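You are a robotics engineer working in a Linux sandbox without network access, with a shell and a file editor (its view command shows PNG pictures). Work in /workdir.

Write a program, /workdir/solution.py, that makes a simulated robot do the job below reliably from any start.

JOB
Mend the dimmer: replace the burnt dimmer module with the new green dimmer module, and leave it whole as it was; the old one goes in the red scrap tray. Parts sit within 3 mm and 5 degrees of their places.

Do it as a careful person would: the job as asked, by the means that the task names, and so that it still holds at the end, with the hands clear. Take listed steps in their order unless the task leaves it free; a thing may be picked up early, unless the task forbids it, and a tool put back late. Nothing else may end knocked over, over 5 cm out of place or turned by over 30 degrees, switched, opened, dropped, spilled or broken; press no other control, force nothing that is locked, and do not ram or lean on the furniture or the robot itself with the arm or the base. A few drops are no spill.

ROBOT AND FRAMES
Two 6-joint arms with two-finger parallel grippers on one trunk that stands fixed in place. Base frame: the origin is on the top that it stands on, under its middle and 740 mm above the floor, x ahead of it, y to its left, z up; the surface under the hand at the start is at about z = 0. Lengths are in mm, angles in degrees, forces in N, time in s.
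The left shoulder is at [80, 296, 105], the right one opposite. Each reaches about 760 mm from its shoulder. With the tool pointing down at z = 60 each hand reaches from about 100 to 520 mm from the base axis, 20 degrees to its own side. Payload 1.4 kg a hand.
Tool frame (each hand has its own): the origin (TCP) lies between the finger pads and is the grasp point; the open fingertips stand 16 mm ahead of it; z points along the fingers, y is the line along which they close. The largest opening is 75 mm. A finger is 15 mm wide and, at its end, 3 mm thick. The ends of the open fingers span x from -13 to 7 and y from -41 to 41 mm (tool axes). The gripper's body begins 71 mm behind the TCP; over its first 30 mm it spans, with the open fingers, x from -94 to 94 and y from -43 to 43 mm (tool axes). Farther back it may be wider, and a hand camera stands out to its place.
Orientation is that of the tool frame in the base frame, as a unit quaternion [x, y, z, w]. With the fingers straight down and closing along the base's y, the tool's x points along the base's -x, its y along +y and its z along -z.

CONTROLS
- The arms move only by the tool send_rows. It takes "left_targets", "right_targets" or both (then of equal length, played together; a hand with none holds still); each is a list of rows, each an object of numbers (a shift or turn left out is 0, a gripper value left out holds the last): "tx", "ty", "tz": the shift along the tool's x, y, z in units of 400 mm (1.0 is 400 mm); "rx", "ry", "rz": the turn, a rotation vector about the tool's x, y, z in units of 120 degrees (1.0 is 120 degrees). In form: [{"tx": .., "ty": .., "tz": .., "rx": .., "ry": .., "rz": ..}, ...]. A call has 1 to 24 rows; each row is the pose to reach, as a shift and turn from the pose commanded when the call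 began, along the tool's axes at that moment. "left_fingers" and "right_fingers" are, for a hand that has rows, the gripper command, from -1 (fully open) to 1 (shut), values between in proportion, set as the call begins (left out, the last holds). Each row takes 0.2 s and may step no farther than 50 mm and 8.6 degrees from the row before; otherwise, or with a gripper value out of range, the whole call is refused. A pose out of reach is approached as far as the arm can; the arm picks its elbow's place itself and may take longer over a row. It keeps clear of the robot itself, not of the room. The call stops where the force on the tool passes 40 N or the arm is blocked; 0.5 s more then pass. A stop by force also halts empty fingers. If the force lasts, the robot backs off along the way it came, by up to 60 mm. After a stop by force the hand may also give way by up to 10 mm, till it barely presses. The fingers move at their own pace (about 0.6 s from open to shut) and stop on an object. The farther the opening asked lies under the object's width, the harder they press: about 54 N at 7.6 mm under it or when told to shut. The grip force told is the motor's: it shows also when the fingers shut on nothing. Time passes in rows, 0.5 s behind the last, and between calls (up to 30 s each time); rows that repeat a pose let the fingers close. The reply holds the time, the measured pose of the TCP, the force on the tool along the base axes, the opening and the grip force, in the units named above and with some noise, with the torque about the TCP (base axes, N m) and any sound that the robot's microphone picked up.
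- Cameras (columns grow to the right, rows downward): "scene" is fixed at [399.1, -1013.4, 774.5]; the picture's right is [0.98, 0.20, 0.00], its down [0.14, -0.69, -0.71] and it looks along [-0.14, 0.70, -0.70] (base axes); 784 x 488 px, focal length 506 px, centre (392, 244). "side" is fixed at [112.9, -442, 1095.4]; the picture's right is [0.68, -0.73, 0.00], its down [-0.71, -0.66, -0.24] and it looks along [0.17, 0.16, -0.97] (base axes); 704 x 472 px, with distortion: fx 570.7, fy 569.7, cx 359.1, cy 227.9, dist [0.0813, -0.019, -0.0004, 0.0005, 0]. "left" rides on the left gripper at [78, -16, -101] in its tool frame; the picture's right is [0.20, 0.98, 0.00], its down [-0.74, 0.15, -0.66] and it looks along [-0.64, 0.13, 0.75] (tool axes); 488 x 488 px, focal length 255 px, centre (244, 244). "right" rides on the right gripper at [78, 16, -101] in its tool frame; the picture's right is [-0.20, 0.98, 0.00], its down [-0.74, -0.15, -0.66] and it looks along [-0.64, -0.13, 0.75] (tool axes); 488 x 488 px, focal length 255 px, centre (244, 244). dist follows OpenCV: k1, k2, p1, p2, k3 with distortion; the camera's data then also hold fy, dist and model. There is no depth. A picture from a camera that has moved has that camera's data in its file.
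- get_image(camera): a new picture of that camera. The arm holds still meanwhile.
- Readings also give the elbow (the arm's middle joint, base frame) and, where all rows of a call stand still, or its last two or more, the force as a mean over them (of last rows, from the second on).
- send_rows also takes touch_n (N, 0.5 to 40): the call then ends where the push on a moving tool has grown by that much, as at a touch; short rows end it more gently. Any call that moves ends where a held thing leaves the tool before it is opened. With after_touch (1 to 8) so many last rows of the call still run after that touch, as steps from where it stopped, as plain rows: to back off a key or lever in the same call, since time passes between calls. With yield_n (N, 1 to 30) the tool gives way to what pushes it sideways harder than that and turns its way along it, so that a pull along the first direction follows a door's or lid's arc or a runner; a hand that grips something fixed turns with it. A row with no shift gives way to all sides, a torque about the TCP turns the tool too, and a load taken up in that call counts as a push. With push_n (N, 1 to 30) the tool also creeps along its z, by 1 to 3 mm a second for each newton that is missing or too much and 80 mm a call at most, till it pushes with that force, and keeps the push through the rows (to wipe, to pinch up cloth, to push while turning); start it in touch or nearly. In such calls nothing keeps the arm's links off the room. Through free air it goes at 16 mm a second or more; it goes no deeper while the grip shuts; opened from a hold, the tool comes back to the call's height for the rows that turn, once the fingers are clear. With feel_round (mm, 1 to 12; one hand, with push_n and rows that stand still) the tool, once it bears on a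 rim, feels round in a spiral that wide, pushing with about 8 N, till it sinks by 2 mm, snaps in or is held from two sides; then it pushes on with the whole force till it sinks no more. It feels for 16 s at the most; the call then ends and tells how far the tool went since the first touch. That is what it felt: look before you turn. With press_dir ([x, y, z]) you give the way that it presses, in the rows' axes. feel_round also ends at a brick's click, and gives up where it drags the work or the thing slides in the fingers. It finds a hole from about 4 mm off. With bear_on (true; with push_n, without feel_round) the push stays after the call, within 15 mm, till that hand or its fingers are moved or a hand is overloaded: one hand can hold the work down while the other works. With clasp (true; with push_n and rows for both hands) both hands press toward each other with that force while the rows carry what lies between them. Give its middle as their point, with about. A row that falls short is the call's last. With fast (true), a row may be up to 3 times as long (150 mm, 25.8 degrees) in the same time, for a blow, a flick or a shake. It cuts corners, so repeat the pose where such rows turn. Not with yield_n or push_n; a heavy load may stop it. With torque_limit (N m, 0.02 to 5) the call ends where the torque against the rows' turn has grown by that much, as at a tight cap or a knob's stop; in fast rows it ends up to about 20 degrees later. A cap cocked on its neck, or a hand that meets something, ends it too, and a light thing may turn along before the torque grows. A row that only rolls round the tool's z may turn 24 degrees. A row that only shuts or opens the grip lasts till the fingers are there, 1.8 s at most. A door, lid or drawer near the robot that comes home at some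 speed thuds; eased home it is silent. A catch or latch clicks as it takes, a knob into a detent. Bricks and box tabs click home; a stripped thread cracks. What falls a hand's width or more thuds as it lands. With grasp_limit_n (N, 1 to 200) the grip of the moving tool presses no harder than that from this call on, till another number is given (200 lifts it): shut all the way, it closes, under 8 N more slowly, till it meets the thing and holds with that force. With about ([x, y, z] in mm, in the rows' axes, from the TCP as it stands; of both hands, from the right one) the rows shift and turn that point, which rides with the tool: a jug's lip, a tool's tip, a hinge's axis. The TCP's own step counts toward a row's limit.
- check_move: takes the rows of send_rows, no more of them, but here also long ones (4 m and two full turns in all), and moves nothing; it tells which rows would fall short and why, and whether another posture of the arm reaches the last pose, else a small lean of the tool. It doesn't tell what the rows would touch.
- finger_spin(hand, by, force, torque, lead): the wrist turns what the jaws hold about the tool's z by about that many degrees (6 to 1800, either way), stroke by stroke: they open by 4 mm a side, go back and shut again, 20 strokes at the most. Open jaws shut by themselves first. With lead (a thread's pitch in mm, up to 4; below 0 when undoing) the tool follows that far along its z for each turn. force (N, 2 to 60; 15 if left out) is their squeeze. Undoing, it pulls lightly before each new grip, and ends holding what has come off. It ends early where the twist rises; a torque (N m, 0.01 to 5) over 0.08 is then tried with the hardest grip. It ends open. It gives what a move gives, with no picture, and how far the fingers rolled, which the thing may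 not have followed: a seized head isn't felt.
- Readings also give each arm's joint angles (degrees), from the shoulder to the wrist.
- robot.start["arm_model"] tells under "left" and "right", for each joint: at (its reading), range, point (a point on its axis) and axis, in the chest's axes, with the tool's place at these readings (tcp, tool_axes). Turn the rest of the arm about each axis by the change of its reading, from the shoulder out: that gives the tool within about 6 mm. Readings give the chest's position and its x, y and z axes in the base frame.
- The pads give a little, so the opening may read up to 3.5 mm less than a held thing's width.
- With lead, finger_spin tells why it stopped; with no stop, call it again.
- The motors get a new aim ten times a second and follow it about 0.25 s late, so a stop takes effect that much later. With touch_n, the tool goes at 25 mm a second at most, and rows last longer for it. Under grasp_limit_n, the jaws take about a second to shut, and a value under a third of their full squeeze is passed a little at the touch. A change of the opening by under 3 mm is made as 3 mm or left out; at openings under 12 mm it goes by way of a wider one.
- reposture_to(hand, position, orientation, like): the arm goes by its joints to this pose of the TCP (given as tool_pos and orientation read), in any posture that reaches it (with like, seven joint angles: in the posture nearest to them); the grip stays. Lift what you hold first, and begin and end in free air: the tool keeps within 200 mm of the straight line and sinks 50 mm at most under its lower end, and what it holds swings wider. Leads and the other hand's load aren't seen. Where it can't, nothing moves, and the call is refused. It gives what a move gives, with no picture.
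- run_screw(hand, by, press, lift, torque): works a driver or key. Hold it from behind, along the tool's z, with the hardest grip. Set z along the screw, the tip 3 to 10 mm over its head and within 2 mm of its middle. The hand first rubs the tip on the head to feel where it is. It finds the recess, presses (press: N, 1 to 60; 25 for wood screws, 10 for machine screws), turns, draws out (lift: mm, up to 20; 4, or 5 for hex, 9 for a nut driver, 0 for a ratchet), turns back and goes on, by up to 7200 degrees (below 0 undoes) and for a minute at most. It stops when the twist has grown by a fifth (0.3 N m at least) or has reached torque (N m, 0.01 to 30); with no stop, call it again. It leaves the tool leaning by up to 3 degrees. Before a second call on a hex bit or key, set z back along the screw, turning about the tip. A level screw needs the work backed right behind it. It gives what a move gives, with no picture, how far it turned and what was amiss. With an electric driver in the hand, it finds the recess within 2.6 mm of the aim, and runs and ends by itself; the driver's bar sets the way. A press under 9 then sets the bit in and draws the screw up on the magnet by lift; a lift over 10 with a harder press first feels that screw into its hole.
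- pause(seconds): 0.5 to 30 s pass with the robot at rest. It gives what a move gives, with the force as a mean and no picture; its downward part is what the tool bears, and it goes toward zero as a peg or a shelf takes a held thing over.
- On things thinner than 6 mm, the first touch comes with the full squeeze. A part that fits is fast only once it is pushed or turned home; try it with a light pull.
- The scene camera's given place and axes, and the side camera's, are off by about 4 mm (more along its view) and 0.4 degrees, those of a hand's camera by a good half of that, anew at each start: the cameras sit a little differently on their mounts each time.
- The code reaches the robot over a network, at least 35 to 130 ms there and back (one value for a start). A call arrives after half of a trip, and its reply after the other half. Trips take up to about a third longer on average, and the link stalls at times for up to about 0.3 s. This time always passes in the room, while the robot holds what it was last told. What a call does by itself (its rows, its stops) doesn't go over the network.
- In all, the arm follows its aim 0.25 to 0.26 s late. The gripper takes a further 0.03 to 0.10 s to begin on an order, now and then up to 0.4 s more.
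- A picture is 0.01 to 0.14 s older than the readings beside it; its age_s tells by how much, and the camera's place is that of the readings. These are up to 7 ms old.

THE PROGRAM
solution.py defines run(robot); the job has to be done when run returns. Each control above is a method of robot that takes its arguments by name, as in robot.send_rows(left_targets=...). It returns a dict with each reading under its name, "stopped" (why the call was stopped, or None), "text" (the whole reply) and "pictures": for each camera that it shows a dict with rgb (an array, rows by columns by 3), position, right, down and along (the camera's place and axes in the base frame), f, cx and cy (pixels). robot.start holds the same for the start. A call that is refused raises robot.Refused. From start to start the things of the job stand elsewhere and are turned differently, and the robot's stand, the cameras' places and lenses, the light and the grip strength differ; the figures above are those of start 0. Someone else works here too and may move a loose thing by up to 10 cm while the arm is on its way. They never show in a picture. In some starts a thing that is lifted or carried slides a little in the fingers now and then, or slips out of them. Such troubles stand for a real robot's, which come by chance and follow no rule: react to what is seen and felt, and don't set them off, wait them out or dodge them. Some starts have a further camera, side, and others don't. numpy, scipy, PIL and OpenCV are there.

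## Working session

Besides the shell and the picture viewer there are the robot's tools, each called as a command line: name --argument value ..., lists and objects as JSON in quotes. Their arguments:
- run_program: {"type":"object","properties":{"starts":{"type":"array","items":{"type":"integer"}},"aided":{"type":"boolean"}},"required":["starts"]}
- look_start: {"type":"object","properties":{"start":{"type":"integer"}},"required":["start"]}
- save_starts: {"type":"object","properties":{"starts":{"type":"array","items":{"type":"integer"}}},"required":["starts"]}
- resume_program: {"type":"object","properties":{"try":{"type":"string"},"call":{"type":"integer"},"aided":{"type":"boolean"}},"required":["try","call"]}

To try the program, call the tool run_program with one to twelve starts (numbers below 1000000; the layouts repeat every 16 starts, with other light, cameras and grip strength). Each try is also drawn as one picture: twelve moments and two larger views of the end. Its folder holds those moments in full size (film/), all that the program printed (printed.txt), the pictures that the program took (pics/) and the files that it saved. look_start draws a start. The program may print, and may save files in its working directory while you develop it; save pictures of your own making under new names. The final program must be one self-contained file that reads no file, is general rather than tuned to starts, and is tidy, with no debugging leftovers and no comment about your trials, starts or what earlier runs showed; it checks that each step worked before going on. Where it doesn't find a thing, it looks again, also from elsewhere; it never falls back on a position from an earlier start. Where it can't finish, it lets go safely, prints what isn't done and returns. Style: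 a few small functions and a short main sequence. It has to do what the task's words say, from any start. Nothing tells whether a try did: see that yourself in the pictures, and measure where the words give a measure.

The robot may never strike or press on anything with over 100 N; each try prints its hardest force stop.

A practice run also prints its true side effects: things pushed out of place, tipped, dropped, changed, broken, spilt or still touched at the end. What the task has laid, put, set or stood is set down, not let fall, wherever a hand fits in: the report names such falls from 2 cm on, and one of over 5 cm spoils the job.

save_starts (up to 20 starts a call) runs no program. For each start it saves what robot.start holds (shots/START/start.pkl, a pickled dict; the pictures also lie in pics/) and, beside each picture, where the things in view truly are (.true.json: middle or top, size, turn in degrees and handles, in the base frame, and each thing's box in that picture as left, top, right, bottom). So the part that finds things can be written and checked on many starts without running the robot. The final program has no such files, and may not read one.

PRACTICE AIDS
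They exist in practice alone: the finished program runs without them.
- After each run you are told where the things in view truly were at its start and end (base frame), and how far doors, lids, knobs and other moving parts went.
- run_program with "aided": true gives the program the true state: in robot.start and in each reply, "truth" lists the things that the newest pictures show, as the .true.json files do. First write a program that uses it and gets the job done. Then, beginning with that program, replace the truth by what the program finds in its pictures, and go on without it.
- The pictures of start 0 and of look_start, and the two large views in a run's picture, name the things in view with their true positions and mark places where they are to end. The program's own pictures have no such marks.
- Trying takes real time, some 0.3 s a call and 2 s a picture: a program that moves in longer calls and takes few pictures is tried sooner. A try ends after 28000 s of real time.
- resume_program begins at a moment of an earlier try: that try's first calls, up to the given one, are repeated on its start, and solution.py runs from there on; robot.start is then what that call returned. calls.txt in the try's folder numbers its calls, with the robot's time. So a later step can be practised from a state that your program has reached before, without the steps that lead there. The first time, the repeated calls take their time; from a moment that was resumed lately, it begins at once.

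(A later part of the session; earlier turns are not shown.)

```bash
cd /workdir/src; cat a_geom.py c_edges.py e_parts.py f_see.py
```

```text
"""Mend the dimmer: knob and cover off, burnt module to the tray, new module in, cover and knob on."""
import re
from contextlib import suppress
from itertools import product

import cv2
import numpy as np
from numpy.linalg import inv, norm
from scipy.spatial.transform import Rotation


class Trouble(Exception):
    """A step did not work."""


class Lost(Trouble):
    def __init__(self, thing):
        super().__init__(f'the {thing.name} is not where it was expected')
        self.thing = thing


# ---------------------------------------------------------------- poses (4 x 4, mm and degrees)

def pose(R, p):
    R, p = np.asarray(R, float), np.asarray(p, float)
    T = np.zeros(np.broadcast_shapes(R.shape[:-2], p.shape[:-1]) + (4, 4))
    T[..., :3, :3], T[..., :3, 3], T[..., 3, 3] = R, p, 1
    return T


def turn(axis, angle):
    angle, (i, j) = np.radians(angle), {'x': (1, 2), 'y': (2, 0), 'z': (0, 1)}[axis]
    T = np.tile(np.eye(4), np.shape(angle) + (1, 1))
    T[..., i, i], T[..., i, j], T[..., j, i], T[..., j, j] = np.cos(angle), -np.sin(angle), np.sin(angle), np.cos(angle)
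    return T


def shift(x=0, y=0, z=0):
    return pose(np.eye(3), np.stack(np.broadcast_arrays(x, y, z), -1))


def flat(x, y, yaw, z=0):
    return shift(x, y, z) @ turn('z', yaw)


def apply(T, points):
    return points @ np.swapaxes(T[..., :3, :3], -1, -2) + T[..., None, :3, 3]


def twist(v):
    return pose(Rotation.from_rotvec(v[3:], degrees=True).as_matrix(), v[:3])


def untwist(T):
    return np.r_[T[:3, 3], Rotation.from_matrix(T[:3, :3]).as_rotvec(degrees=True)]


def heading(T):
    return np.degrees(np.arctan2(T[..., 1, 0], T[..., 0, 0]))


def level(T):
    return flat(T[0, 3], T[1, 3], heading(T))


DOWN, HALF = turn('y', 180), turn('z', 180)


# ---------------------------------------------------------------- shapes: edges to be seen and convex solids

BOTH = (-1, 1)
BENCH, PALE, TAN, RED, GREEN, DARK, OTHER = range(1, 8)
LIGHTER, COOLER, WARMER, WHITER = np.array([[.5, .35, .15], [0, .2, .8], [1, 0, -.8], [1, 0, 0]])
YELLOWER, GREENER, BLUER, REDDER = np.array([[.7, .3, -1], [-.3, 1, -.7], [-.3, -.6, .9], [1, -.5, -.5]])


def line(a, b, out, tint):
    """Edge points as rows: place, way along, way out, the tint that is stronger inside, and a flag."""
    a, b = np.array(a, float), np.array(b, float)
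    count = max(2, int(norm(b - a) / 2 + .37))
    places = a + ((np.arange(count) + .5) / count)[:, None] * (b - a)
    return np.c_[places, np.tile(np.r_[(b - a) / norm(b - a), out, tint, 0], (count, 1))]


def rect(a, b, z, tint, x=0, y=0, corner=1.5):
    long = [line((x + corner - a, y + s * b, z), (x + a - corner, y + s * b, z), (0, s, 0), tint) for s in BOTH]
    short = [line((x + s * a, y + corner - b, z), (x + s * a, y + b - corner, z), (s, 0, 0), tint) for s in BOTH]
    return np.vstack(long + short)


def ring(r, z, tint, x=0, y=0):
    angle = np.linspace(0, 2 * np.pi, max(10, int(3 * r + .37)), endpoint=False)
    out = np.c_[np.cos(angle), np.sin(angle), 0 * angle]
    return np.c_[out * r + (x, y, z), np.cross((0, 0, 1), out), out, np.tile(np.r_[tint, 0], (len(out), 1))]


def outline(edges):
    """Flag top edges that show only where the side below them is turned away."""
    return np.c_[edges[:, :12], np.ones(len(edges))]


def block(a, b, low, high, x=0, y=0):
    """A solid as rows: a face's normal and its distance from the origin."""
    return np.c_[np.r_[np.eye(3), -np.eye(3)], [a + x, b + y, high, a - x, b - y, -low]]


def drum(r, low, high):
    angle = np.arange(16) * np.pi / 8
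    sides = np.c_[np.cos(angle), np.sin(angle), 0 * angle, 0 * angle + .98 * r]
    return np.r_[sides, [[0, 0, 1, high], [0, 0, -1, -low]]]


class Shape:
    """The origin lies under its middle; size is half length, half width and height; marks are inner edges."""

    def __init__(self, size, colour, solids, rim, marks=(), hull=None):
        self.size, self.colour, self.solids = np.array(size, float), colour, solids
        self.rim, self.marks = np.vstack(rim), np.vstack([np.zeros((0, 13)), *marks])
        self.hull = block(*size[:2], 0, size[2]) if hull is None else hull
        self.corners = np.array([(x, y, z) for x in BOTH for y in BOTH for z in (0, 1)]) * self.size

    def under(self, top, z):
        """This shape with another one seated on it at height z."""
        lifted = [solid + np.c_[0 * solid[:, :3], z * solid[:, 2]] for solid in top.solids]
        rim, marks = top.rim + z * np.eye(13)[2], top.marks + z * np.eye(13)[2]
        edges = ([self.rim, rim], [self.marks, marks]) if top.colour == self.colour else ([self.rim], [self.marks, rim, marks])
        return Shape(np.maximum(self.size, top.size + (0, 0, z)), self.colour, self.solids + lifted, *edges)

    def entry(self, eye, points):
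        """How far on the way from the eye to each point the shape is met (1 at the point, inf if never)."""
        met = np.full(len(points), np.inf)
        for solid in self.solids:
            rate = (points - eye) @ solid[:, :3].T + 1e-9
            share = (solid[:, 3] - .3 - solid[:, :3] @ eye) / rate
            near, far = np.where(rate < 0, share, 0).max(1), np.where(rate > 0, share, np.inf).min(1)
            met = np.minimum(met, np.where(near < far, near, np.inf))
        return met


FLOOR, EAR, RIM, KNOB_SEAT, SHAFT = 4, 8, 12, 34, 43
PLATE = Shape((73, 29.5, EAR), PALE, [block(73, 29.5, 0, 7.5)],
              [outline(rect(73, 29.5, 7.5, LIGHTER, corner=8)), rect(73, 29.5, .3, WARMER, corner=8)],
              [ring(2.1, 7.8, -LIGHTER, 63 * s) for s in BOTH])
BASE = Shape((73, 29.5, RIM), PALE, PLATE.solids + [block(49.8, 26.8, EAR, 11.5)], [PLATE.rim],
             [PLATE.marks, rect(29.3, 19.3, RIM, -LIGHTER), *(ring(3.8, RIM, -LIGHTER, 39 * s) for s in BOTH)])
BOARD = [block(29, 19, 0, 18.1), drum(7.45, 18, 23.6), drum(2.9, 23, 38.5),
         *(block(4.25, 12.85, 18, 23.8, 22 * s) for s in BOTH), *(block(7.8, 2.85, 18, 22, 0, 13.9 * s) for s in BOTH)]
POT = [outline(ring(7.45, 23.6, WHITER)), outline(ring(2.7, 38.7, WHITER))]
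FITTINGS = [edges for s in BOTH for edges in (
    outline(rect(4.25, 12.85, 23.8, BLUER, 22 * s, 0, 1)), rect(4.25, 12.85, 18.1, BLUER, 22 * s, 0, 1),
    rect(7.8, 2.85, 18.1, -GREENER, 0, 13.9 * s, 1), *(ring(2.6, 24.2, WHITER, 22 * s, 7 * t) for t in BOTH))]
OLD = Shape((29, 19, 39), DARK, BOARD, [outline(rect(29.1, 19.05, 18.1, -COOLER)), rect(29, 19, 1.6, -COOLER)], POT)
NEW = Shape((29, 19, 39), GREEN, BOARD, [outline(rect(29.1, 19.05, 18.1, GREENER)), rect(29.1, 19.05, 17, GREENER)],
            POT + FITTINGS + [rect(29, 19, 1.6, -COOLER)])
LID = Shape((52.5, 29.5, 25), PALE, [block(52.5, 29.5, 0, 23.9)], [outline(rect(52.5, 29.5, 23.9, LIGHTER))],
            [ring(4.2, 25, -LIGHTER), *(line((x * s, -13, 25), (x * s, 13, 25), (out * s, 0, 0), -LIGHTER)
                                        for s in BOTH for x, out in ((29.2, -1), (44.6, 1)))])
COVER = Shape(LID.size, PALE, LID.solids, [LID.rim, rect(52.5, 29.5, 0, WARMER)], [LID.marks])
KNOB = Shape((16, 16, 18), TAN, [drum(15.5, 0, 15)], [outline(ring(15.7, 16, YELLOWER)), ring(15.7, 0, YELLOWER)])
COVERED = PLATE.under(LID, EAR)
WHOLE = COVERED.under(KNOB, KNOB_SEAT)
TRAY = Shape((65, 50, 30), RED, [block(65, 50, 0, 29)],
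             [outline(rect(65, 50, 29, REDDER, corner=8)), rect(65, 50, 1, REDDER, corner=8)])
LEAFLET = Shape((210, 97, 265), PALE, [],
                [line((-210, y, z), (210, y, z), (0, .454 * s, .891 * s), LIGHTER) for y, z, s in ((-97, 0, -1), (37, 265, 1))]
                + [line((210 * s, -97, 0), (210 * s, y, z), (s, 0, 0), LIGHTER) for s in BOTH for y, z in ((37, 265), (97, 0))],
                hull=np.r_[block(210, 97, 0, 265), [[0, -.891, .454, 86], [0, .975, .221, 105]]])
FINGER = np.array([(7, 0, 16), (7, 2, 16), (8, 26, -60), (-70, 0, -60)], float)
FINGERS = Shape((0, 0, 0), DARK, [],
                [line(np.multiply(a, (1, s, 1)), np.multiply(b, (1, s, 1)), (0, out * s, 0), -COOLER) for s in BOTH
                 for a, b, out in (((-7.4, 36.45, 8), (-37.55, 38.25, -25), -1), ((7.55, 39.15, 13), (7.45, 42.2, -3), 1),
                                   ((7.7, 42.3, -10), (7.6, 54.85, -40), 1))])


# ---------------------------------------------------------------- finding shapes in pictures

# The worth of an edge by what lies inside (rows) and outside it: not shown, bench, something else, the shape's colour.
PAIRS = np.array([[0, 0, 0, 0], [-.3, -.3, -.3, -.3], [0, .3, 0, -.1], [.2, 1, .5, .1]])


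class Picture:
    """A picture with its camera's pose, each pixel's colour class, and a mask of what it shows clearly."""

    def __init__(self, data):
        self.data = data
        axes = Rotation.from_matrix(np.c_[data['right'], data['down'], data['along']])
        self.pose = pose(axes.as_matrix(), data['position'])
        self.smooth = cv2.GaussianBlur(data['rgb'].astype('f4'), (0, 0), .6)
        self.clear = np.zeros(self.smooth.shape[:2], 'u1')
        self.clear[4:-4, 4:-4] = 1
        r, g, b = np.log(self.smooth + 4).transpose(2, 0, 1)
        warm, green, light = r - b, g - (r + b) / 2, (r + g + b) / 3
        blue = (abs(warm + .42) < .25) & (abs(green - .05) < .08)
        light -= np.median(light[blue]) if blue.mean() > .05 else 4.4
        self.colour = np.select(
            [(green > .19) & (abs(warm + .3) < .55), (warm > .4) & (green < -.15), light < -.65, blue,
             (abs(warm - .65) < .3) & (green > .04), (abs(warm - .05) < .25) & (light > .3)],
            [GREEN, RED, DARK, BENCH, TAN, PALE], OTHER).astype('u1')

    def project(self, T, points):
        """The pixels of points that are carried by pose T."""
        points = apply(inv(self.pose) @ T, points)
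        xy = points[..., :2] / points[..., 2:].clip(1)
        if 'dist' in self.data:
            r2 = (xy ** 2).sum(-1, keepdims=True).clip(0, 1.5)
            xy = xy * (1 + self.data['dist'][0] * r2 + self.data['dist'][1] * r2 ** 2)
        return xy * (self.data['f'], self.data.get('fy', self.data['f'])) + (self.data['cx'] - .5, self.data['cy'] - .5)

    def classes(self, T, points):
        """The colour class at each point; 0 where the picture doesn't show it."""
        at = (self.project(T, points) + .5).clip(0, np.array(self.clear.shape[::-1]) - 1).astype(int)
        return (self.colour * self.clear)[at[..., 1], at[..., 0]]

    def hide(self, T, points):
        """Leave out the outline of these points."""
        hull = cv2.convexHull(np.int32(self.project(T, points).clip(-2000, 2000)))
        cv2.fillPoly(self.clear, [hull], 0)
        cv2.polylines(self.clear, [hull], True, 0, 5)

    def hide_balls(self, centres, radii):
        depths = apply(inv(self.pose), centres)[:, 2]
        for at, depth, r in zip(self.project(np.eye(4), centres), depths, radii):
            if depth > r and abs(at).max() < 1200:
                cv2.circle(self.clear, np.int32(at).tolist(), int(self.data['f'] * (r + 6) / depth), 0, -1)


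def likeness(picture, shape, poses, edges, margin):
    """How well these edges part the shape's colour from the bench, at each pose."""
    kind = np.full(8, 2)
    kind[shape.colour], kind[BENCH], kind[0] = 3, 1, 0
    inside, outside = (kind[picture.classes(poses, edges[:, :3] + s * margin * edges[:, 6:9])] for s in BOTH)
    score = PAIRS[inside, outside].mean(-1)
    if shape.colour != PALE:
        score -= (picture.classes(poses, edges[:12, :3] + 2 * shape.size[1] * edges[:12, 6:9]) == shape.colour).mean(-1)
    return score


def search(pictures, shape, middle, span, height=0):
    """Where, within span of the middle, the shape lies on the bench by its colour, and how well it matches."""
    rng, step = np.random.default_rng(0), .4 * shape.size[1]
    count = min(int(12 * span[0] * span[1] * shape.size[0] / step ** 3), 150000)
    tries = rng.uniform(-1, 1, (count, 4)) * (*span, 180, 0) + (*middle[:2], 0, 0)
    for scale, kept in ((1, 200), (.7, 100), (.5, 50), (.35, 25), (.25, 12), (.18, 8), (.12, 5), (.12, 1)):
        edges, margin = rng.permutation(shape.rim)[:int(30 / scale)], max(scale * step, 3)
        scores = np.hstack([norm([likeness(picture, shape, flat(*some.T), edges, margin).clip(0) for picture in pictures], axis=0)
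                            for some in np.array_split(tries, len(tries) // 4000 + 1)])
        best = tries[np.argsort(-scores)[:kept]]
        near = best.repeat(15, 0) + rng.normal(size=(15 * len(best), 4)) * (.6 * step, .6 * step, 12, height) * scale
        tries = np.vstack([best + (0, 0, yaw, 0) for yaw in (0, 90, 180)] + [near])
    return flat(*best[0]), scores.max()


def find_edges(picture, edges, T, reach):
    """For each edge point: the nearest such edge in the picture, its normal there, and a weight."""
    at, along, out = (picture.project(T, edges[:, :3] + d) for d in (0, .1 * edges[:, 3:6], .1 * edges[:, 6:9]))
    normal = (along - at)[:, ::-1] * (-1, 1)
    normal *= (np.where((normal * (out - at)).sum(1) < 0, -1, 1) / norm(normal, axis=1))[:, None]
    steps = np.arange(-reach - 1, reach + 1.1, .5)
    grid = (at[:, None] + steps[:, None] * normal[:, None]).astype('f4')
    across = cv2.remap(picture.smooth, grid, None, cv2.INTER_CUBIC, borderMode=cv2.BORDER_REPLICATE)
    tint = (across * edges[:, None, 9:12]).sum(2)
    drop, steps = tint[:, :-4] - tint[:, 4:], steps[3:-3]
    a, b, c = drop[:, :-2], drop[:, 1:-1], drop[:, 2:]
    peaks = (b >= a) * (b > c) * b.clip(0)
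    best = np.arange(len(at)), (peaks * np.exp(-.5 * (steps / reach) ** 2)).argmax(1)
    offset = steps[best[1]] + .25 * (a - c)[best] / np.minimum((a - 2 * b + c)[best], -1e-6)
    weight = (peaks[best] / 20).clip(0, 1) * (peaks[best] > 5)
    return at + normal * offset.clip(-reach, reach)[:, None], normal, weight


def edges_in_view(picture, shape, T):
    edges, eye = np.r_[shape.rim, shape.marks], (inv(T) @ picture.pose)[:3, 3]
    facing = ((eye - edges[:, :3]) * edges[:, 6:9]).sum(1) * edges[:, 12] > 0
    return edges[(picture.classes(T, edges[:, :3]) > 0) & ~facing & (shape.entry(eye, edges[:, :3]) > 1)]


def fit(picture, shape, guess, reaches=(8, 6, 4, 3, 2, 2), doubt=(10, 10, 10, 3, 3, 3)):
    """The shape's pose near the guess by its edges, and the share of them that the picture bears out."""
    T, prior = guess, np.diag(1 / np.array(doubt, float) ** 2)
    probes = np.array([twist(v) for v in np.r_[np.zeros((1, 6)), np.eye(6) * 1e-3]])
    for reach in reaches:
        seen = edges_in_view(picture, shape, T)
        if len(seen) < 15:
            return guess, 0
        found, normal, weight = find_edges(picture, seen, T, reach)
        for narrow in (3, 6, 9, 12):
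            miss = ((picture.project(T @ probes, seen[:, :3]) - found) * normal).sum(-1)
            slope, miss = (miss[1:] - miss[0]) / 1e-3, miss[0]
            trust = weight / (1 + (miss / max(.4, reach / narrow)) ** 2) ** 2
            pull = slope @ (trust * miss) + prior @ untwist(inv(guess) @ T)
            T = T @ twist(-np.linalg.solve((slope * trust) @ slope.T + prior, pull))
    return T, np.sum((weight > 0) & (abs(miss) < 1)) / max(len(seen), min(40, len(shape.rim) / 3))


def best_fit(picture, shape, guess, **options):
    """The best of the fits from the guess and from round about it."""
    best = guess, 0
    for nudge in [(0, 0, 0)] + [4 * k * s * axis for k in (1, 2) for axis in np.eye(3) for s in BOTH]:
        best = max(best, fit(picture, shape, guess @ shift(*nudge), **options), key=lambda result: result[1])
        if best[1] > .88:
            break
    return best
```

```bash
cd /workdir/src; cat b_arm.py; cd ..; cat mk.sh res.sh dev/log.py dev/sub.py dev/show.sh /tmp/noside.py /tmp/mt.py; ls; ls runs tries 2>/dev/null | tail -20
```

```text
# ---------------------------------------------------------------- the arms

UPPER, FORE, WRIST, BEND = 264, 252.25, 74, 13.76
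REACH = np.array([44, 0, 166.3])
LIMITS = np.array([[-150, 150], [-88, 118], [15, 175], [-88, 88], [-88, 88], [-118, 118]])
STIFFNESS = np.array([80, 80, 80, 10, 10, 10.])    # N m a radian
STICTION = np.array([.22, .75, .7, .65, .72, .45])    # degrees by which a turning joint trails its aim
LAG = 148    # mm; much farther behind its aim, the arm counts as blocked
TIP = shift(z=16)


def links(side, q):
    """Shoulder, elbow, wrist joint and wrist centre, and the tool's pose, at joint angles q."""
    swing, lift, bend, pitch, sway, roll = np.moveaxis(np.asarray(q, float), -1, 0)
    slopes = np.radians([lift, lift + bend - BEND, lift + bend + pitch])
    out = np.r_[[0 * swing], (np.sin(slopes).T * [UPPER, FORE, WRIST]).T].cumsum(0) + 20
    up = np.r_[[0 * swing], (np.cos(slopes).T * [UPPER, FORE, WRIST]).T].cumsum(0) + 105
    joints = np.stack([60 + out * np.cos(np.radians(swing)), 300 * side + out * np.sin(np.radians(swing)), up], -1)
    R = (turn('z', swing) @ turn('y', lift + bend + pitch) @ turn('x', -sway) @ turn('z', roll))[..., :3, :3]
    return joints, pose(R, joints[3] + R @ REACH)


def fk(side, q):
    return links(side, q)[1]


def ik(side, T):
    """Joint angles for tool poses; out of reach, the elbow reads as straight."""
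    x, y, z = np.moveaxis(T[..., :3, 3] - T[..., :3, :3] @ REACH - (60, 300 * side, 105), -1, 0)
    swing = np.degrees(np.arctan2(y, x))
    R = turn('z', -swing) @ T
    pitch = np.arctan2(R[..., 0, 2], R[..., 2, 2]) % (2 * np.pi)
    out, up = np.hypot(x, y) - 20 - WRIST * np.sin(pitch), z - WRIST * np.cos(pitch)
    bend = np.arccos(np.clip((out ** 2 + up ** 2 - UPPER ** 2 - FORE ** 2) / (2 * UPPER * FORE), -1, 1))
    lift = np.arctan2(out, up) - np.arctan2(FORE * np.sin(bend), UPPER + FORE * np.cos(bend))
    sway, roll = np.arcsin(R[..., 1, 2].clip(-1, 1)), np.arctan2(R[..., 1, 0], R[..., 1, 1])
    return np.stack([swing, *np.degrees([lift, bend, pitch - lift - bend, sway, roll])], -1) + [0, 0, BEND, -BEND, 0, 0]


def slack(q):
    """Degrees left to the nearest joint limit."""
    return np.minimum(q - LIMITS[:, 0], LIMITS[:, 1] - q).min(-1)


def pressing(side, q, force, point):
    """The joints' aims that press this point of the tool straight down, and how far the tool lags behind them."""
    z = (fk(side, q[..., None, :] + np.r_[np.zeros((1, 6)), np.eye(6) * 1e-3]) @ point)[..., 2, 3]
    aims = q - force * (z[..., 1:] - z[..., :1]) * np.degrees(1) ** 2 / STIFFNESS
    return aims, norm(fk(side, aims) - fk(side, q), axis=(-1, -2))


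def hand_balls(side, opening):
    """The gripper and its camera as balls (x, y, z, radius) in the tool's frame, the fingers first."""
    finger = [(-3, 1, 11, 6), (-8, 2, -5, 11), (-8, 5, -25, 13), (-28, 5, -25, 13),
              (-8, 10, -50, 17), (-38, 10, -50, 17), (-70, 10, -55, 17)]
    half = [(x, y + opening / 2, z, r) for x, y, z, r in finger]
    half += [(x, max(28, opening / 2 + 14), -78, 20) for x in (-12, -44, -76)]
    return np.array([(x, y * s, z, r) for x, y, z, r in half for s in (-1, 1)] + [(-44, 0, z, 34) for z in (-90, -125, -160)]
                    + [(84, -16 * side, -106, 20), (50, -11 * side, -112, 10), (20, -7 * side, -118, 10)])


class Arm:
    """All places are in the frame of this arm's own readings, which its camera shares."""

    def __init__(self, robot, name):
        self.robot, self.name, self.side = robot, name, 1 if name == 'left' else -1
        self.load, self.held, self.heard, self.skew, self.other = None, np.eye(4), '', np.eye(4), None
        self.read(robot.start)
        picture = Picture(robot.start['pictures'][name])
        self.told = self.mount = inv(self.pose) @ picture.pose
        self.calibrated = .5
        self.own(picture)
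        self.anchor()

    def halted(self):
        self.aim, self.goal, self.drag = self.pose, self.q, np.zeros(6)

    def anchor(self):
        """Make the pose that the tool has the commanded one."""
        self.halted()
        with suppress(self.robot.Refused):
            self.read(self.robot.reposture_to(hand=self.name, position=self.aim[:3, 3].tolist(), like=self.joints,
                                              orientation=Rotation.from_matrix(self.aim[:3, :3]).as_quat().tolist()))

    def read(self, reply):
        self.pose = pose(Rotation.from_quat(reply[self.name + '_orientation']).as_matrix(), reply[self.name + '_tool_pos'])
        self.q, self.width = ik(self.side, self.pose), reply[self.name + '_gripper_width']
        self.force, self.joints = np.array(reply[self.name + '_force']), list(reply[self.name + '_joint angles'])
        self.heard += ''.join(line for line in reply['text'].split('\n') if line.startswith('heard'))

    def balls(self, q, opening):
        """Centres and radii of balls that fill the hand, its load and the limbs, at joint angles q."""
        (shoulder, elbow, wrist, centre), tool = links(self.side, q)
        hand = hand_balls(self.side, opening)
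        if self.load:
            points = apply(self.held, np.r_[self.load.shape.corners[::2], self.load.shape.rim[::20, :3]])
            hand = np.r_[hand, np.c_[points, np.zeros(len(points))]]
        limbs = [shoulder + (elbow - shoulder) * t for t in np.linspace(.55, 1, 4)]
        limbs += [elbow + (wrist - elbow) * t for t in np.linspace(.2, 1, 5)]
        limbs += [centre - 72 * (turn('z', q[..., 0]) @ turn('y', q[..., 1:4].sum(-1)))[..., :3, 0]]
        centres = np.concatenate([apply(tool, hand[:, :3]), np.stack(limbs, -2)], -2)
        return apply(self.skew, centres), np.r_[hand[:, 3], [42] * 9, 35]

    def send(self, rows, **options):
        """Command these joint angles, one set a row; a stray row that falls short is passed over."""
        meant, passes = (self.goal, self.drag), 2
        while rows:
            way = fk(self.side, rows[:24])
            steps = [untwist(T) / np.repeat([400, 120], 3) for T in inv(self.aim) @ way]
            targets = [dict(zip(('tx', 'ty', 'tz', 'rx', 'ry', 'rz'), step.tolist())) for step in steps]
            reply = self.robot.send_rows(**{self.name + '_targets': targets}, **options)
            self.read(reply)
            self.other.read(reply)
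            self.aim, short = way[-1], re.search(r'out of reach.*?row (\d+)', reply['text'])
            if reply['stopped']:
                self.halted()
                log('  stop', self.other.force, self.other.goal - self.other.q)
                if self.other.force[2] < 15:
                    self.other.halted()
                raise Trouble(f"the {self.name} arm was stopped: {reply['stopped']}")
            rows = rows[int(short[1]) if short else 24:]
            if short:
                self.anchor()
                if not (rows and passes):
                    raise Trouble(f'the {self.name} arm fell short')
                rows, passes = [(self.q + rows[0]) / 2] * bool(abs(self.q - rows[0]).max() > 3) + rows, passes - 1
        self.goal, self.drag = meant

    def run(self, way, pace=32):
        """Go through these joint angles at pace mm a row, leading each joint by its friction."""
        if slack(np.array(way)).min() < -15:
            raise Trouble(f'the {self.name} arm cannot reach there')
        rows = []
        for q in np.clip(way, *LIMITS.T):
            T = fk(self.side, np.linspace(self.goal, q, 9))
            steps = np.abs([untwist(U) for U in inv(T[:-1]) @ T[1:]])
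            count = 8 * max(norm(steps[:, :3], axis=1).max() / pace, norm(steps[:, 3:], axis=1).max() / min(pace / 2, 5.5))
            for goal in np.linspace(self.goal, q, int(count) + 2)[1:]:
                drag = (self.drag + 10 * (goal - self.goal)).clip(-STICTION, STICTION)
                rows += [self.goal + drag] * bool(pace > 8 and abs(drag - self.drag).sum() > 1) + [goal + drag]
                self.goal, self.drag = goal, drag
        self.send(rows + rows[-1:] * 2)

    def glide(self, *poses, pace=8):
        """Move by straight lines from where the tool is through these poses."""
        way = []
        for start, end in zip((self.pose, *poses), poses):
            v = untwist(inv(start) @ end)
            way += [start @ twist(v * t) for t in np.linspace(0, 1, int(norm(v) / 15) + 2)[1:]]
        self.run(ik(self.side, np.array(way)) + self.goal - self.q, pace)

    def settle(self, T):
        """Come down to T with each joint turning the same way every time, which repeats closely."""
        high, near, low = ik(self.side, shift(z=(18, 6, 0)) @ T)
        back = np.where(low > near - .005, 1, -1) * (1, 2, 2, 2, 2, 2)
        start = ik(self.side, shift(z=max(0, T[2, 3] + 12 - self.pose[2, 3])) @ self.pose)
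        self.run([start, high - back, near, low], 5)

    def press(self, force):
        """Press straight down with the load, or else with the fingertips."""
        aims, lag = pressing(self.side, self.q, force, self.held if self.load else TIP)
        self.run([self.q + (aims - self.q) * LAG / max(lag, LAG)], 6)

    def relax(self):
        if self.force[2] > 12:
            self.press(6)
        self.press(0)

    def grip(self, opening):
        if opening == 0 or abs(opening - self.width) > 3:
            self.send([self.goal + self.drag] * 5, **{self.name + '_fingers': float(1 - 2 * opening / 75)})

    def own(self, picture):
        """Give a hand picture its camera's true place, found from the open fingers, and leave the fingers out."""
        if self.width > 73 and self.calibrated < .9:
            tool, share = fit(picture, FINGERS, self.pose, (14, 10, 6, 4, 3, 2), (3, 3, 3, .2, .2, .2))
            if share > self.calibrated:
                self.mount, self.calibrated = inv(tool) @ picture.pose, share
        picture.pose = self.pose @ self.mount
        picture.clear[335:] = 0
        for s in BOTH:
            picture.hide(self.pose, (FINGER + (0, self.width / 2, 0)) * (1, s, 1))
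        self.picture = picture

    def look(self):
        picture = Picture(self.robot.get_image(camera=self.name)['pictures'][self.name])
        self.pose = picture.pose @ inv(self.told)
        self.q = ik(self.side, self.pose)
        self.own(picture)
        return picture
#!/bin/bash
cd /workdir; cat src/a_geom.py src/c_edges.py src/e_parts.py src/f_see.py src/b_arm.py src/g_bench.py src/h_job.py dev/log.py "$@" > solution.py; python -c "exec(open('/workdir/solution.py').read())"
#!/bin/bash
# res.sh RUN CALL [extra.py] : build a solution that resumes from a snapshot
cd /workdir; echo "STATE = '$(cat runs/$1/state$2.txt)'" > /tmp/state.py; shift 2; ./mk.sh /tmp/state.py "$@"


import pickle as _pk, base64 as _b64, zlib as _zl, io as _io, contextlib as _cl, traceback as _tb
np.set_printoptions(precision=2, suppress=True, linewidth=200)
_N = [0]; _S = dict(calls=0, truth=None, clock=0, fresh=False, job=None, step=0); STATE = None; MAX_TROUBLES = 99
class Enough(Exception): pass
_NAMES = ['leaflet', 'dimmer', 'tray', 'knob', 'cover', 'old', 'new']
def _enc(job, v):
    if isinstance(v, Thing): return ('@thing', next(n for n in _NAMES if getattr(job, n) is v))
    if isinstance(v, Arm): return ('@arm', job.arms.index(v))
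    if isinstance(v, list): return [_enc(job, x) for x in v]
    return v
def _dec(job, v):
    if isinstance(v, tuple) and isinstance(v[0], str): return getattr(job, v[1]) if v[0] == '@thing' else job.arms[v[1]]
    if isinstance(v, list): return [_dec(job, x) for x in v]
    return v
def _vars(job, o): return {k: _enc(job, v) for k, v in vars(o).items() if k not in _NAMES + ['robot', 'other', 'picture', 'shape', 'fitted', 'arms', 'pictures']}
def snapshot(job):
    s = dict(job=_vars(job, job), arms=[_vars(job, a) for a in job.arms], things={n: _vars(job, getattr(job, n)) for n in _NAMES}, step=_S['step'] - ('TROUBLE' in [getattr(f.frame.f_locals.get('a'), '__getitem__', lambda i: 0)(0) for f in __import__('inspect').stack()[1:2]]), calls=_S['calls'])
    open(f"state{_S['calls']}.txt", 'w').write(_b64.b64encode(_zl.compress(_pk.dumps(s))).decode())
def restore(job, s):
    for o, d in [(job, s['job'])] + list(zip(job.arms, s['arms'])) + [(getattr(job, n), s['things'][n]) for n in _NAMES]:
        for k, v in d.items(): setattr(o, k, _dec(job, v))
    job.stack(job.parts)
def log(*a, picture=None):
    tag = ''
    if picture:
        p, shape, W = picture; tag = f'[p{_N[0]}]'
        _pk.dump(dict(data=p.data, pose=p.pose, clear=np.packbits(p.clear), W=W, rim=shape.rim, marks=shape.marks, solids=shape.solids, size=shape.size, colour=shape.colour), open(f'p{_N[0]}.pkl', 'wb')); _N[0] += 1
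    if a[0] == 'TROUBLE':
        if not isinstance(a[1], Trouble): _tb.print_exc(file=__import__('sys').stdout)
        snapshot(_S['job']); _S['troubles'] = _S.get('troubles', 0) + 1
        print('    at call', _S['calls']); tru()
        if _S['troubles'] >= MAX_TROUBLES: raise Enough
        return
    if a[0] == 'STEP':
        tag += f" call {_S['calls']} t {_S['clock']}"
        if _S['job']: snapshot(_S['job'])
        _S['step'] += 1
    print(*[round(float(x), 2) if isinstance(x, float) else x for x in a], tag)
    if picture: tru()
def tru():
    if _S['truth']:
        print('      true:', ' | '.join(f"{t['name'].replace('dimmer ', '')} {np.round(t['centre']).astype(int)} y{t['yaw']:.0f} t{t.get('tilt', 0)}" for t in _S['truth'] if 'dimmer' in t['name'] and 'centre' in t))
class Spy:
    def __init__(s, robot): s.r, s.start, s.Refused = robot, robot.start, robot.Refused
    def __getattr__(s, name):
        def call(**k):
            _S['calls'] += 1
            rep = getattr(s.r, name)(**k); _S['clock'] = rep.get('clock', _S['clock'])
            t = rep.get('truth')
            if t: _S['truth'] = t['things'] if isinstance(t, dict) else t
            extra = [l for l in rep['text'].split('\n') if l.startswith('heard') or 'out of reach' in l]
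            if name != 'check_move' and (extra or rep['stopped']): print('      !!', _S['calls'], name, extra, rep['stopped'])
            return rep
        return call
def with_pictures(robot):
    if not all(n in (robot.start.get('pictures') or {}) for n in ('left', 'right')):
        robot.start = dict(robot.start, pictures={n: robot.get_image(camera=n)['pictures'][n] for n in ('left', 'right')})
_init, _attempt, main = Job.__init__, Job.attempt, run
def _job(job, robot):
    if STATE:
        s = _pk.loads(_zl.decompress(_b64.b64decode(STATE))); _S['calls'] = s['calls']; _S['skip'] = s['step']
        with_pictures(robot); anchor, Arm.anchor = Arm.anchor, lambda self: None
        _init(job, robot); Arm.anchor = anchor; restore(job, s)
    else: _init(job, robot)
    _S['job'] = job
Job.__init__ = _job
Job.attempt = lambda job, *a: True if _S['step'] <= _S.get('skip', -1) else _attempt(job, *a)
def run(robot):
    buf = _io.StringIO()
    try:
        with _cl.redirect_stdout(buf): main(Spy(robot))
    except Enough: print('stopped early')
    finally:
        text = buf.getvalue(); open('log.txt', 'w').write(text)
        lines = text.split('\n'); step = ''
        for i, l in enumerate(lines):
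            if l.startswith('STEP'): step = l[5:].split('  ')[0]
            if l.startswith(('trouble', 'not done')): print(f'L{i + 1}', step, '|', l[:130])
        print('calls', _S['calls'], 'clock', _S['clock'])
def sub(p,*pairs):
    p='/workdir/src/'+p if '/' not in p else p
    s=open(p).read()
    for a,b in pairs:
        assert s.count(a)==1,(a,s.count(a)); s=s.replace(a,b)
    open(p,'w').write(s)
def part(p,a,b):
    s=open('/workdir/src/'+p).read(); return s[s.index(a):s.index(b)]
#!/bin/bash
# show.sh RUN FROM TO
sed -n "${2:-1},${3:-9999}p" /workdir/runs/$1/log.txt | sed 's/burnt module/old/; s/green module/new/; s/  */ /g' | cut -c1-${4:-170}
MAX_TROUBLES = 8
_main = main
def main(robot):
    robot.start = dict(robot.start, pictures={k: v for k, v in robot.start['pictures'].items() if k != 'side'})
    _main(robot)
MAX_TROUBLES = 6
dev
mk.sh
old
pics
res.sh
runs
shots
solution.py
src
start0
v
050_start211
050_start213
051_start304
051_start305
051_start306
051_start307
051_start308
051_start309
051_start310
051_start311
051_start314
051_start315
051_start317
051_start319
052_start304
052_start314
052_start315
052_start320
052_start331
052_start333
```

```bash
cd /workdir; grep -v "^      true\|^    miss\|  lower\|  press\|  pull" runs/052_start304/log.txt | sed 's/burnt module/old/; s/green module/new/; s/  */ /g' | cut -c1-170 | head -150
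```

```text
STEP find the things call 2 t 2.1
 travel left spread 20 least 21.82 ends 21.82 high 0.0 
 travel right spread 20 least 29.63 ends 29.63 high 0.0 
survey leaflet 0.39 [533.44 -21.82 0. 0. 0. -59.89] 
survey scrap tray 0.52 [180.25 -6.97 0. 0. 0. 164.66] 
survey dimmer 0.39 [ 246.79 -471.41 0. 0. 0. -38.17] 
survey new module 0.82 [ 277.31 -348.34 0. 0. 0. -43.83] 
explore left [-60 25 76 77 0 0] 0.77 
 travel left spread 20 least 21.67 ends 21.67 high 0.0 
STEP take the knob off call 10 t 29.0
choose dimmer [(60, 'right'), (53, 'right'), (48, 'right'), (33, 'right')] 
 travel left spread 20 least 21.67 ends 21.82 high 0.0 
 travel right spread 20 least 20.0 ends 20.0 high 0.0 
 spot dimmer 0.03 [ 248.34 -470.47 -3.49 -0.09 0.01 -38.5 ] [p0]
 travel right spread 20 least 18.53 ends 18.53 high 0.0 
 spot dimmer 0.3 [ 101.85 -588.26 -19.83 -0.1 0. -48.34] [p1]
 travel right spread 20 least 19.85 ends 19.85 high 0.0 
 spot dimmer 0.03 [ 245.44 -472.21 3.5 0.03 0.16 -38.04] [p2]
 travel right spread 20 least 17.57 ends 17.57 high 0.0 
 spot dimmer 0.04 [ 245.24 -471.87 -1.09 0.02 0.28 -38.13] [p3]
 travel right spread 20 least 17.73 ends 17.73 high 0.0 
 spot dimmer 0.26 [ 107.72 -577.16 2.98 0.09 0.1 -48.37] [p4]
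 travel right spread 20 least 38.61 ends 38.61 high 0.0 
 spot dimmer 0.01 [ 248.32 -471.99 8.14 0.02 0.09 -38.19] [p5]
 travel right spread 20 least 38.68 ends 38.68 high 0.0 
 spot dimmer 0.03 [ 247.4 -470.63 3.81 -0.01 -0. -38.06] [p6]
 travel right spread 20 least 20.0 ends 20.0 high 0.0 
 spot dimmer 0.03 [ 241.2 -465.58 0.06 0.15 -0.02 -38.58] [p7]
trouble: the dimmer is not where it was expected
 at call 28
 travel right spread 20 least 18.39 ends 18.39 high 0.0 
 spot dimmer 0.04 [ 226.88 -392.18 2.46 0.15 -0.04 -39. ] [p8]
 travel right spread 20 least 33.09 ends 33.09 high 0.0 
 spot dimmer 0.31 [ 40.2 -501.58 8.58 0.44 0.12 -48.71] [p9]
 travel right spread 20 least 32.95 ends 32.95 high 0.0 
 spot dimmer 0.99 [ 452.19 -552.28 1.17 1.21 0.53 -74.72] [p10]
choose dimmer [(53, 'right'), (48, 'right'), (35, 'right')] 
 travel right spread 20 least 13.69 ends 13.69 high 0.0 
 spot dimmer 0.99 [ 457.57 -555.13 1.73 1.96 -1.31 -74.46] [p11]
station right 3000 10.53 3.15 [240. 150. -60.] False [-0.6 0.22 -0.77] 
station left 100 8.33 3.6 [ 270. -120. -120.] False [ 0.49 0.41 -0.77] 
choose dimmer [(13, 'right'), (8, 'right'), (-5, 'right')] 
 travel right spread 20 least 18.45 ends 18.45 high 0.0 
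 spot dimmer 0.99 [ 457.67 -553.57 1.4 2.16 -1.23 -74.29] [p12]
 offset 0.88 [ -0.9 -1.4 51.22 0.56 160.33 0.04] [ 1.3 -0.6 0.9] [p13]
take dimmer right 58.0 [ 1.76 1.12 1.21 -0.34 0.33 0.01] 
 held dimmer 0.87 [ 7.1 -0.33 25.5 ] [ 0.66 -0.34 0.85 0.35 0.05 0.32] 
park dimmer 48.98 6.52 [ 450. -510. 0. -0. -0. -90.] 
 travel right spread 20 least 29.21 ends 29.21 high 0.0 
choose dimmer [(-149, 'right'), (31, 'right'), (-109, 'right'), (-114, 'right'), (-127, 'right')] 
 travel right spread 20 least 16.12 ends 16.12 high 0.0 
 spot dimmer 0.99 [ 446.9 -507.48 -0.18 1.61 0.4 -90. ] [p14]
 offset 0.98 [ -2.19 -0.39 51.69 179.79 0.2 -0.42] [0. 0.1 0.6] [p15]
take dimmer right 58.0 [-2.05 -0.79 1.58 0.12 -0.74 -0.45] 
 held dimmer 0.93 [ 3.75 -0.18 26.92] [ 1.36 0.19 0.45 -0.27 0.42 -0.03] 
 travel right spread 20 least -25.0 ends -25.0 high 57.65 
 travel right spread 20 least 29.63 ends 29.63 high 0.0 
 travel left spread 20 least 16.06 ends 16.06 high 0.0 
 travel left spread 20 least 10.35 ends 10.35 high 0.0 
 spot dimmer 0.38 [ 300.3 -164.03 8.18 -7.04 5.8 -118.46] [p16]
 travel left spread 20 least 10.31 ends 10.31 high 0.0 
 spot dimmer 0.98 [ 274.5 -151.8 24.13 2.72 -9.54 -117.14] [p17]
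 travel left spread 20 least 33.96 ends 33.96 high 0.0 
 offset 0.83 [ -61.11 1.41 47.58 -110.88 84.91 -11.73] [-1.1 2.5 5.9] [p18]
 offset 0.75 [ -71.82 -6.44 29.51 -112.58 86.09 -10.24] [ 0.1 -0.2 1. ] [p19]
 spot dimmer 0.84 [ 268.41 -141.16 28.66 3.74 -9.88 -116.74] [p20]
 offset 0.83 [ -70.13 -6.06 35.39 -111.66 85.82 -11.05] [0.4 0.2 0.7] [p21]
 offset 0.86 [ -68.44 -7.55 38.93 -111.66 85.8 -11.35] [-0.5 -0.2 1.5] [p22]
 spot dimmer 0.84 [ 248.89 -140.04 16.49 1.24 -6.72 -117.91] [p23]
hold [-4.53 -0.29 1.6 0.05 -0.34 -0.04] [ 2.9 -0.2 25.9] 
choose knob [(60, 'right'), (34, 'right'), (12, 'right'), (-20, 'right'), (-46, 'right')] 
 travel right spread 20 least 25.81 ends 25.81 high 0.0 
 spot dimmer 0.96 [ 271.25 -114.86 2.44 -0.05 3.1 -119.53] [p24]
 travel right spread 20 least 34.27 ends 34.27 high 0.0 
 offset 0.97 [ 1.29 -0.75 74.81 126.76 -127.49 0.2 ] [-0.4 -1. 1.6] [p25]
take knob right 31.0 [ 1.32 0.16 -0.47 0.01 0.23 -0.11] 
 !! 111 send_rows ['heard: pop'] None
 held knob 1.0 [-1.99 -0.45 19.34] [0.45 0.59 0.12 0.45 0.13 0. ] 
park knob 50.54 11.02 [ 360. -180. 0. -0. -0. -120.] 
 travel right spread 6 least 25.15 ends 31.59 high 0.0 
STEP take the cover off call 121 t 242.8
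choose cover [(5, 'right'), (-12, 'right'), (-54, 'right')] 
 travel right spread 12 least 29.33 ends 32.21 high 0.0 
 spot dimmer 0.98 [ 267.42 -113.86 1.43 -0.54 4.14 -118.44] [p26]
 offset 0.97 [ -7.92 -3.14 49.99 176.98 -0.19 -30.39] [ 0.5 -0.7 1. ] [p27]
 offset 0.97 [ -8.2 1.83 53.76 177.11 0.02 -31.39] [0.1 0.2 0.4] [p28]
take cover right 58.3 [ 0.03 0.45 0.58 0.38 -0.04 0.15] 
 !! 132 send_rows ['heard: pop'] None
 held cover 0.8 [16. -0.41 16.08] [ 1.36 0.41 -0.14 0.07 -0.18 -0.32] 
park cover 32.4 3.18 [ 420. -390. 0. -0. -0. -120.] 
 travel right spread 20 least 13.28 ends 13.28 high 76.5 
STEP put the old in the tray call 141 t 284.2
choose old [(53, 'left'), (46, 'left'), (24, 'left'), (28, 'right'), (27, 'right'), (29, 'right'), (16, 'right')] 
 travel right spread 20 least 29.63 ends 29.63 high 0.0 
 travel left spread 20 least 20.21 ends 22.13 high 0.0 
 spot dimmer 0.99 [ 266.56 -160.49 19.21 0.21 -10. -117.94] [p29]
trouble: the dimmer has moved
 at call 150
choose old [(11, 'left'), (51, 'left'), (38, 'left'), (60, 'right'), (53, 'right'), (48, 'right'), (35, 'right')] 
 travel left spread 20 least 21.82 ends 21.82 high 0.0 
 travel right spread 20 least 8.33 ends 8.33 high 0.0 
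 spot dimmer 1.0 [ 269.83 -115.59 0.66 -0.33 2.96 -119.52] [p30]
trouble: the dimmer has moved
 at call 158
choose old [(60, 'left'), (52, 'left'), (34, 'left'), (34, 'right'), (39, 'right'), (29, 'right'), (21, 'right')] 
 travel right spread 20 least 28.3 ends 28.3 high 0.0 
 travel left spread 20 least 21.62 ends 21.62 high 0.0 
 spot dimmer 0.99 [ 267.14 -161.16 19.09 -0.06 -9.82 -117.94] [p31]
trouble: the dimmer has moved
 at call 165
choose old [(6, 'left'), (77, 'left'), (42, 'left'), (76, 'right'), (71, 'right'), (49, 'right'), (56, 'right')] 
 travel left spread 20 least 11.38 ends 11.38 high 0.0 
 spot dimmer 0.99 [ 269.91 -159.17 17.66 0.5 -10.75 -117.17] [p32]
 offset 0.97 [ 1.82 1.6 48.11 0.16 145.33 -0.13] [0.4 0. 0.7] [p33]
 offset 0.98 [ -0.31 -0.19 55.56 0.08 144.81 0.47] [-0.2 -0.2 0.7] [p34]
take old left 37.1 [-0.29 -0.8 1.3 0.3 0.01 -0.54] 
 held old 0.92 [18.16 -0.18 21.17] [-1.76 -0.19 -0.67 -0.88 -1.19 -0.87] 
 travel left spread 20 least 24.27 ends 24.27 high 2.32 
 held old 0.37 [17.5 -0.36 22.44] [ 1.25 -0.16 -0.69 -0.9 0.08 -0.09] [p35]
 spot scrap tray 0.98 [ 184.65 -56.47 8.87 6.03 -3.98 -107.6 ] [p36]
trouble: the scrap tray has moved
 at call 181
 travel left spread 20 least 27.72 ends 30.38 high 2.32 
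 held old 0.75 [18.99 -0.3 19.77] [-1.47 -0.16 0.7 -0.26 0.74 -0.32] 
 spot scrap tray 0.94 [ 142.16 -60.63 0.34 2.4 -2.86 -109.56] [p37]
trouble: the scrap tray has moved
 at call 183
 travel left spread 20 least 36.61 ends 36.61 high 2.32 
 held old 0.59 [18.16 -0. 21.44] [ 0.15 0.18 -0.22 0.16 0.14 0.15] [p38]
 spot scrap tray 0.9 [ 180.86 -62.87 8.94 9.18 -2.9 -105.98] [p39]
 travel left spread 20 least 18.53 ends 18.53 high 0.47 
choose scrap tray [(19, 'left'), (-21, 'left'), (5, 'left'), (-21, 'left'), (64, 'right'), (43, 'right'), (-4, 'right'), (-122, 'right')] 
 travel left spread 20 least 21.82 ends 21.82 high 0.0 
 travel right spread 20 least 18.17 ends 18.17 high 0.0 
 spot scrap tray 0.88 [170.27 -6.11 4.08 1.59 2.47 -18.63] [p40]
trouble: the scrap tray has moved
 at call 196
choose old [(116, 'left'), (78, 'left'), (40, 'left'), (67, 'left'), (-6, 'left'), (56, 'right'), (16, 'right'), (-25, 'right')] 
 travel right spread 20 least 16.36 ends 16.36 high 0.0 
 travel left spread 20 least -3.68 ends -3.68 high 0.0 
 spot old 0.43 [ 130.58 -130.95 -14.86 0.3 1.29 151.08] [p41]
 travel left spread 20 least -4.13 ends -2.73 high 0.0 
 spot old 0.61 [ 139.18 -148.85 -35.21 1.1 0.58 159.86] [p42]
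 travel left spread 20 least 12.86 ends 12.86 high 0.0 
 spot old 0.43 [ 130.66 -122.19 -11.87 2.48 -0.31 156.59] [p43]
trouble: the old is not where it was expected
 at call 208
```

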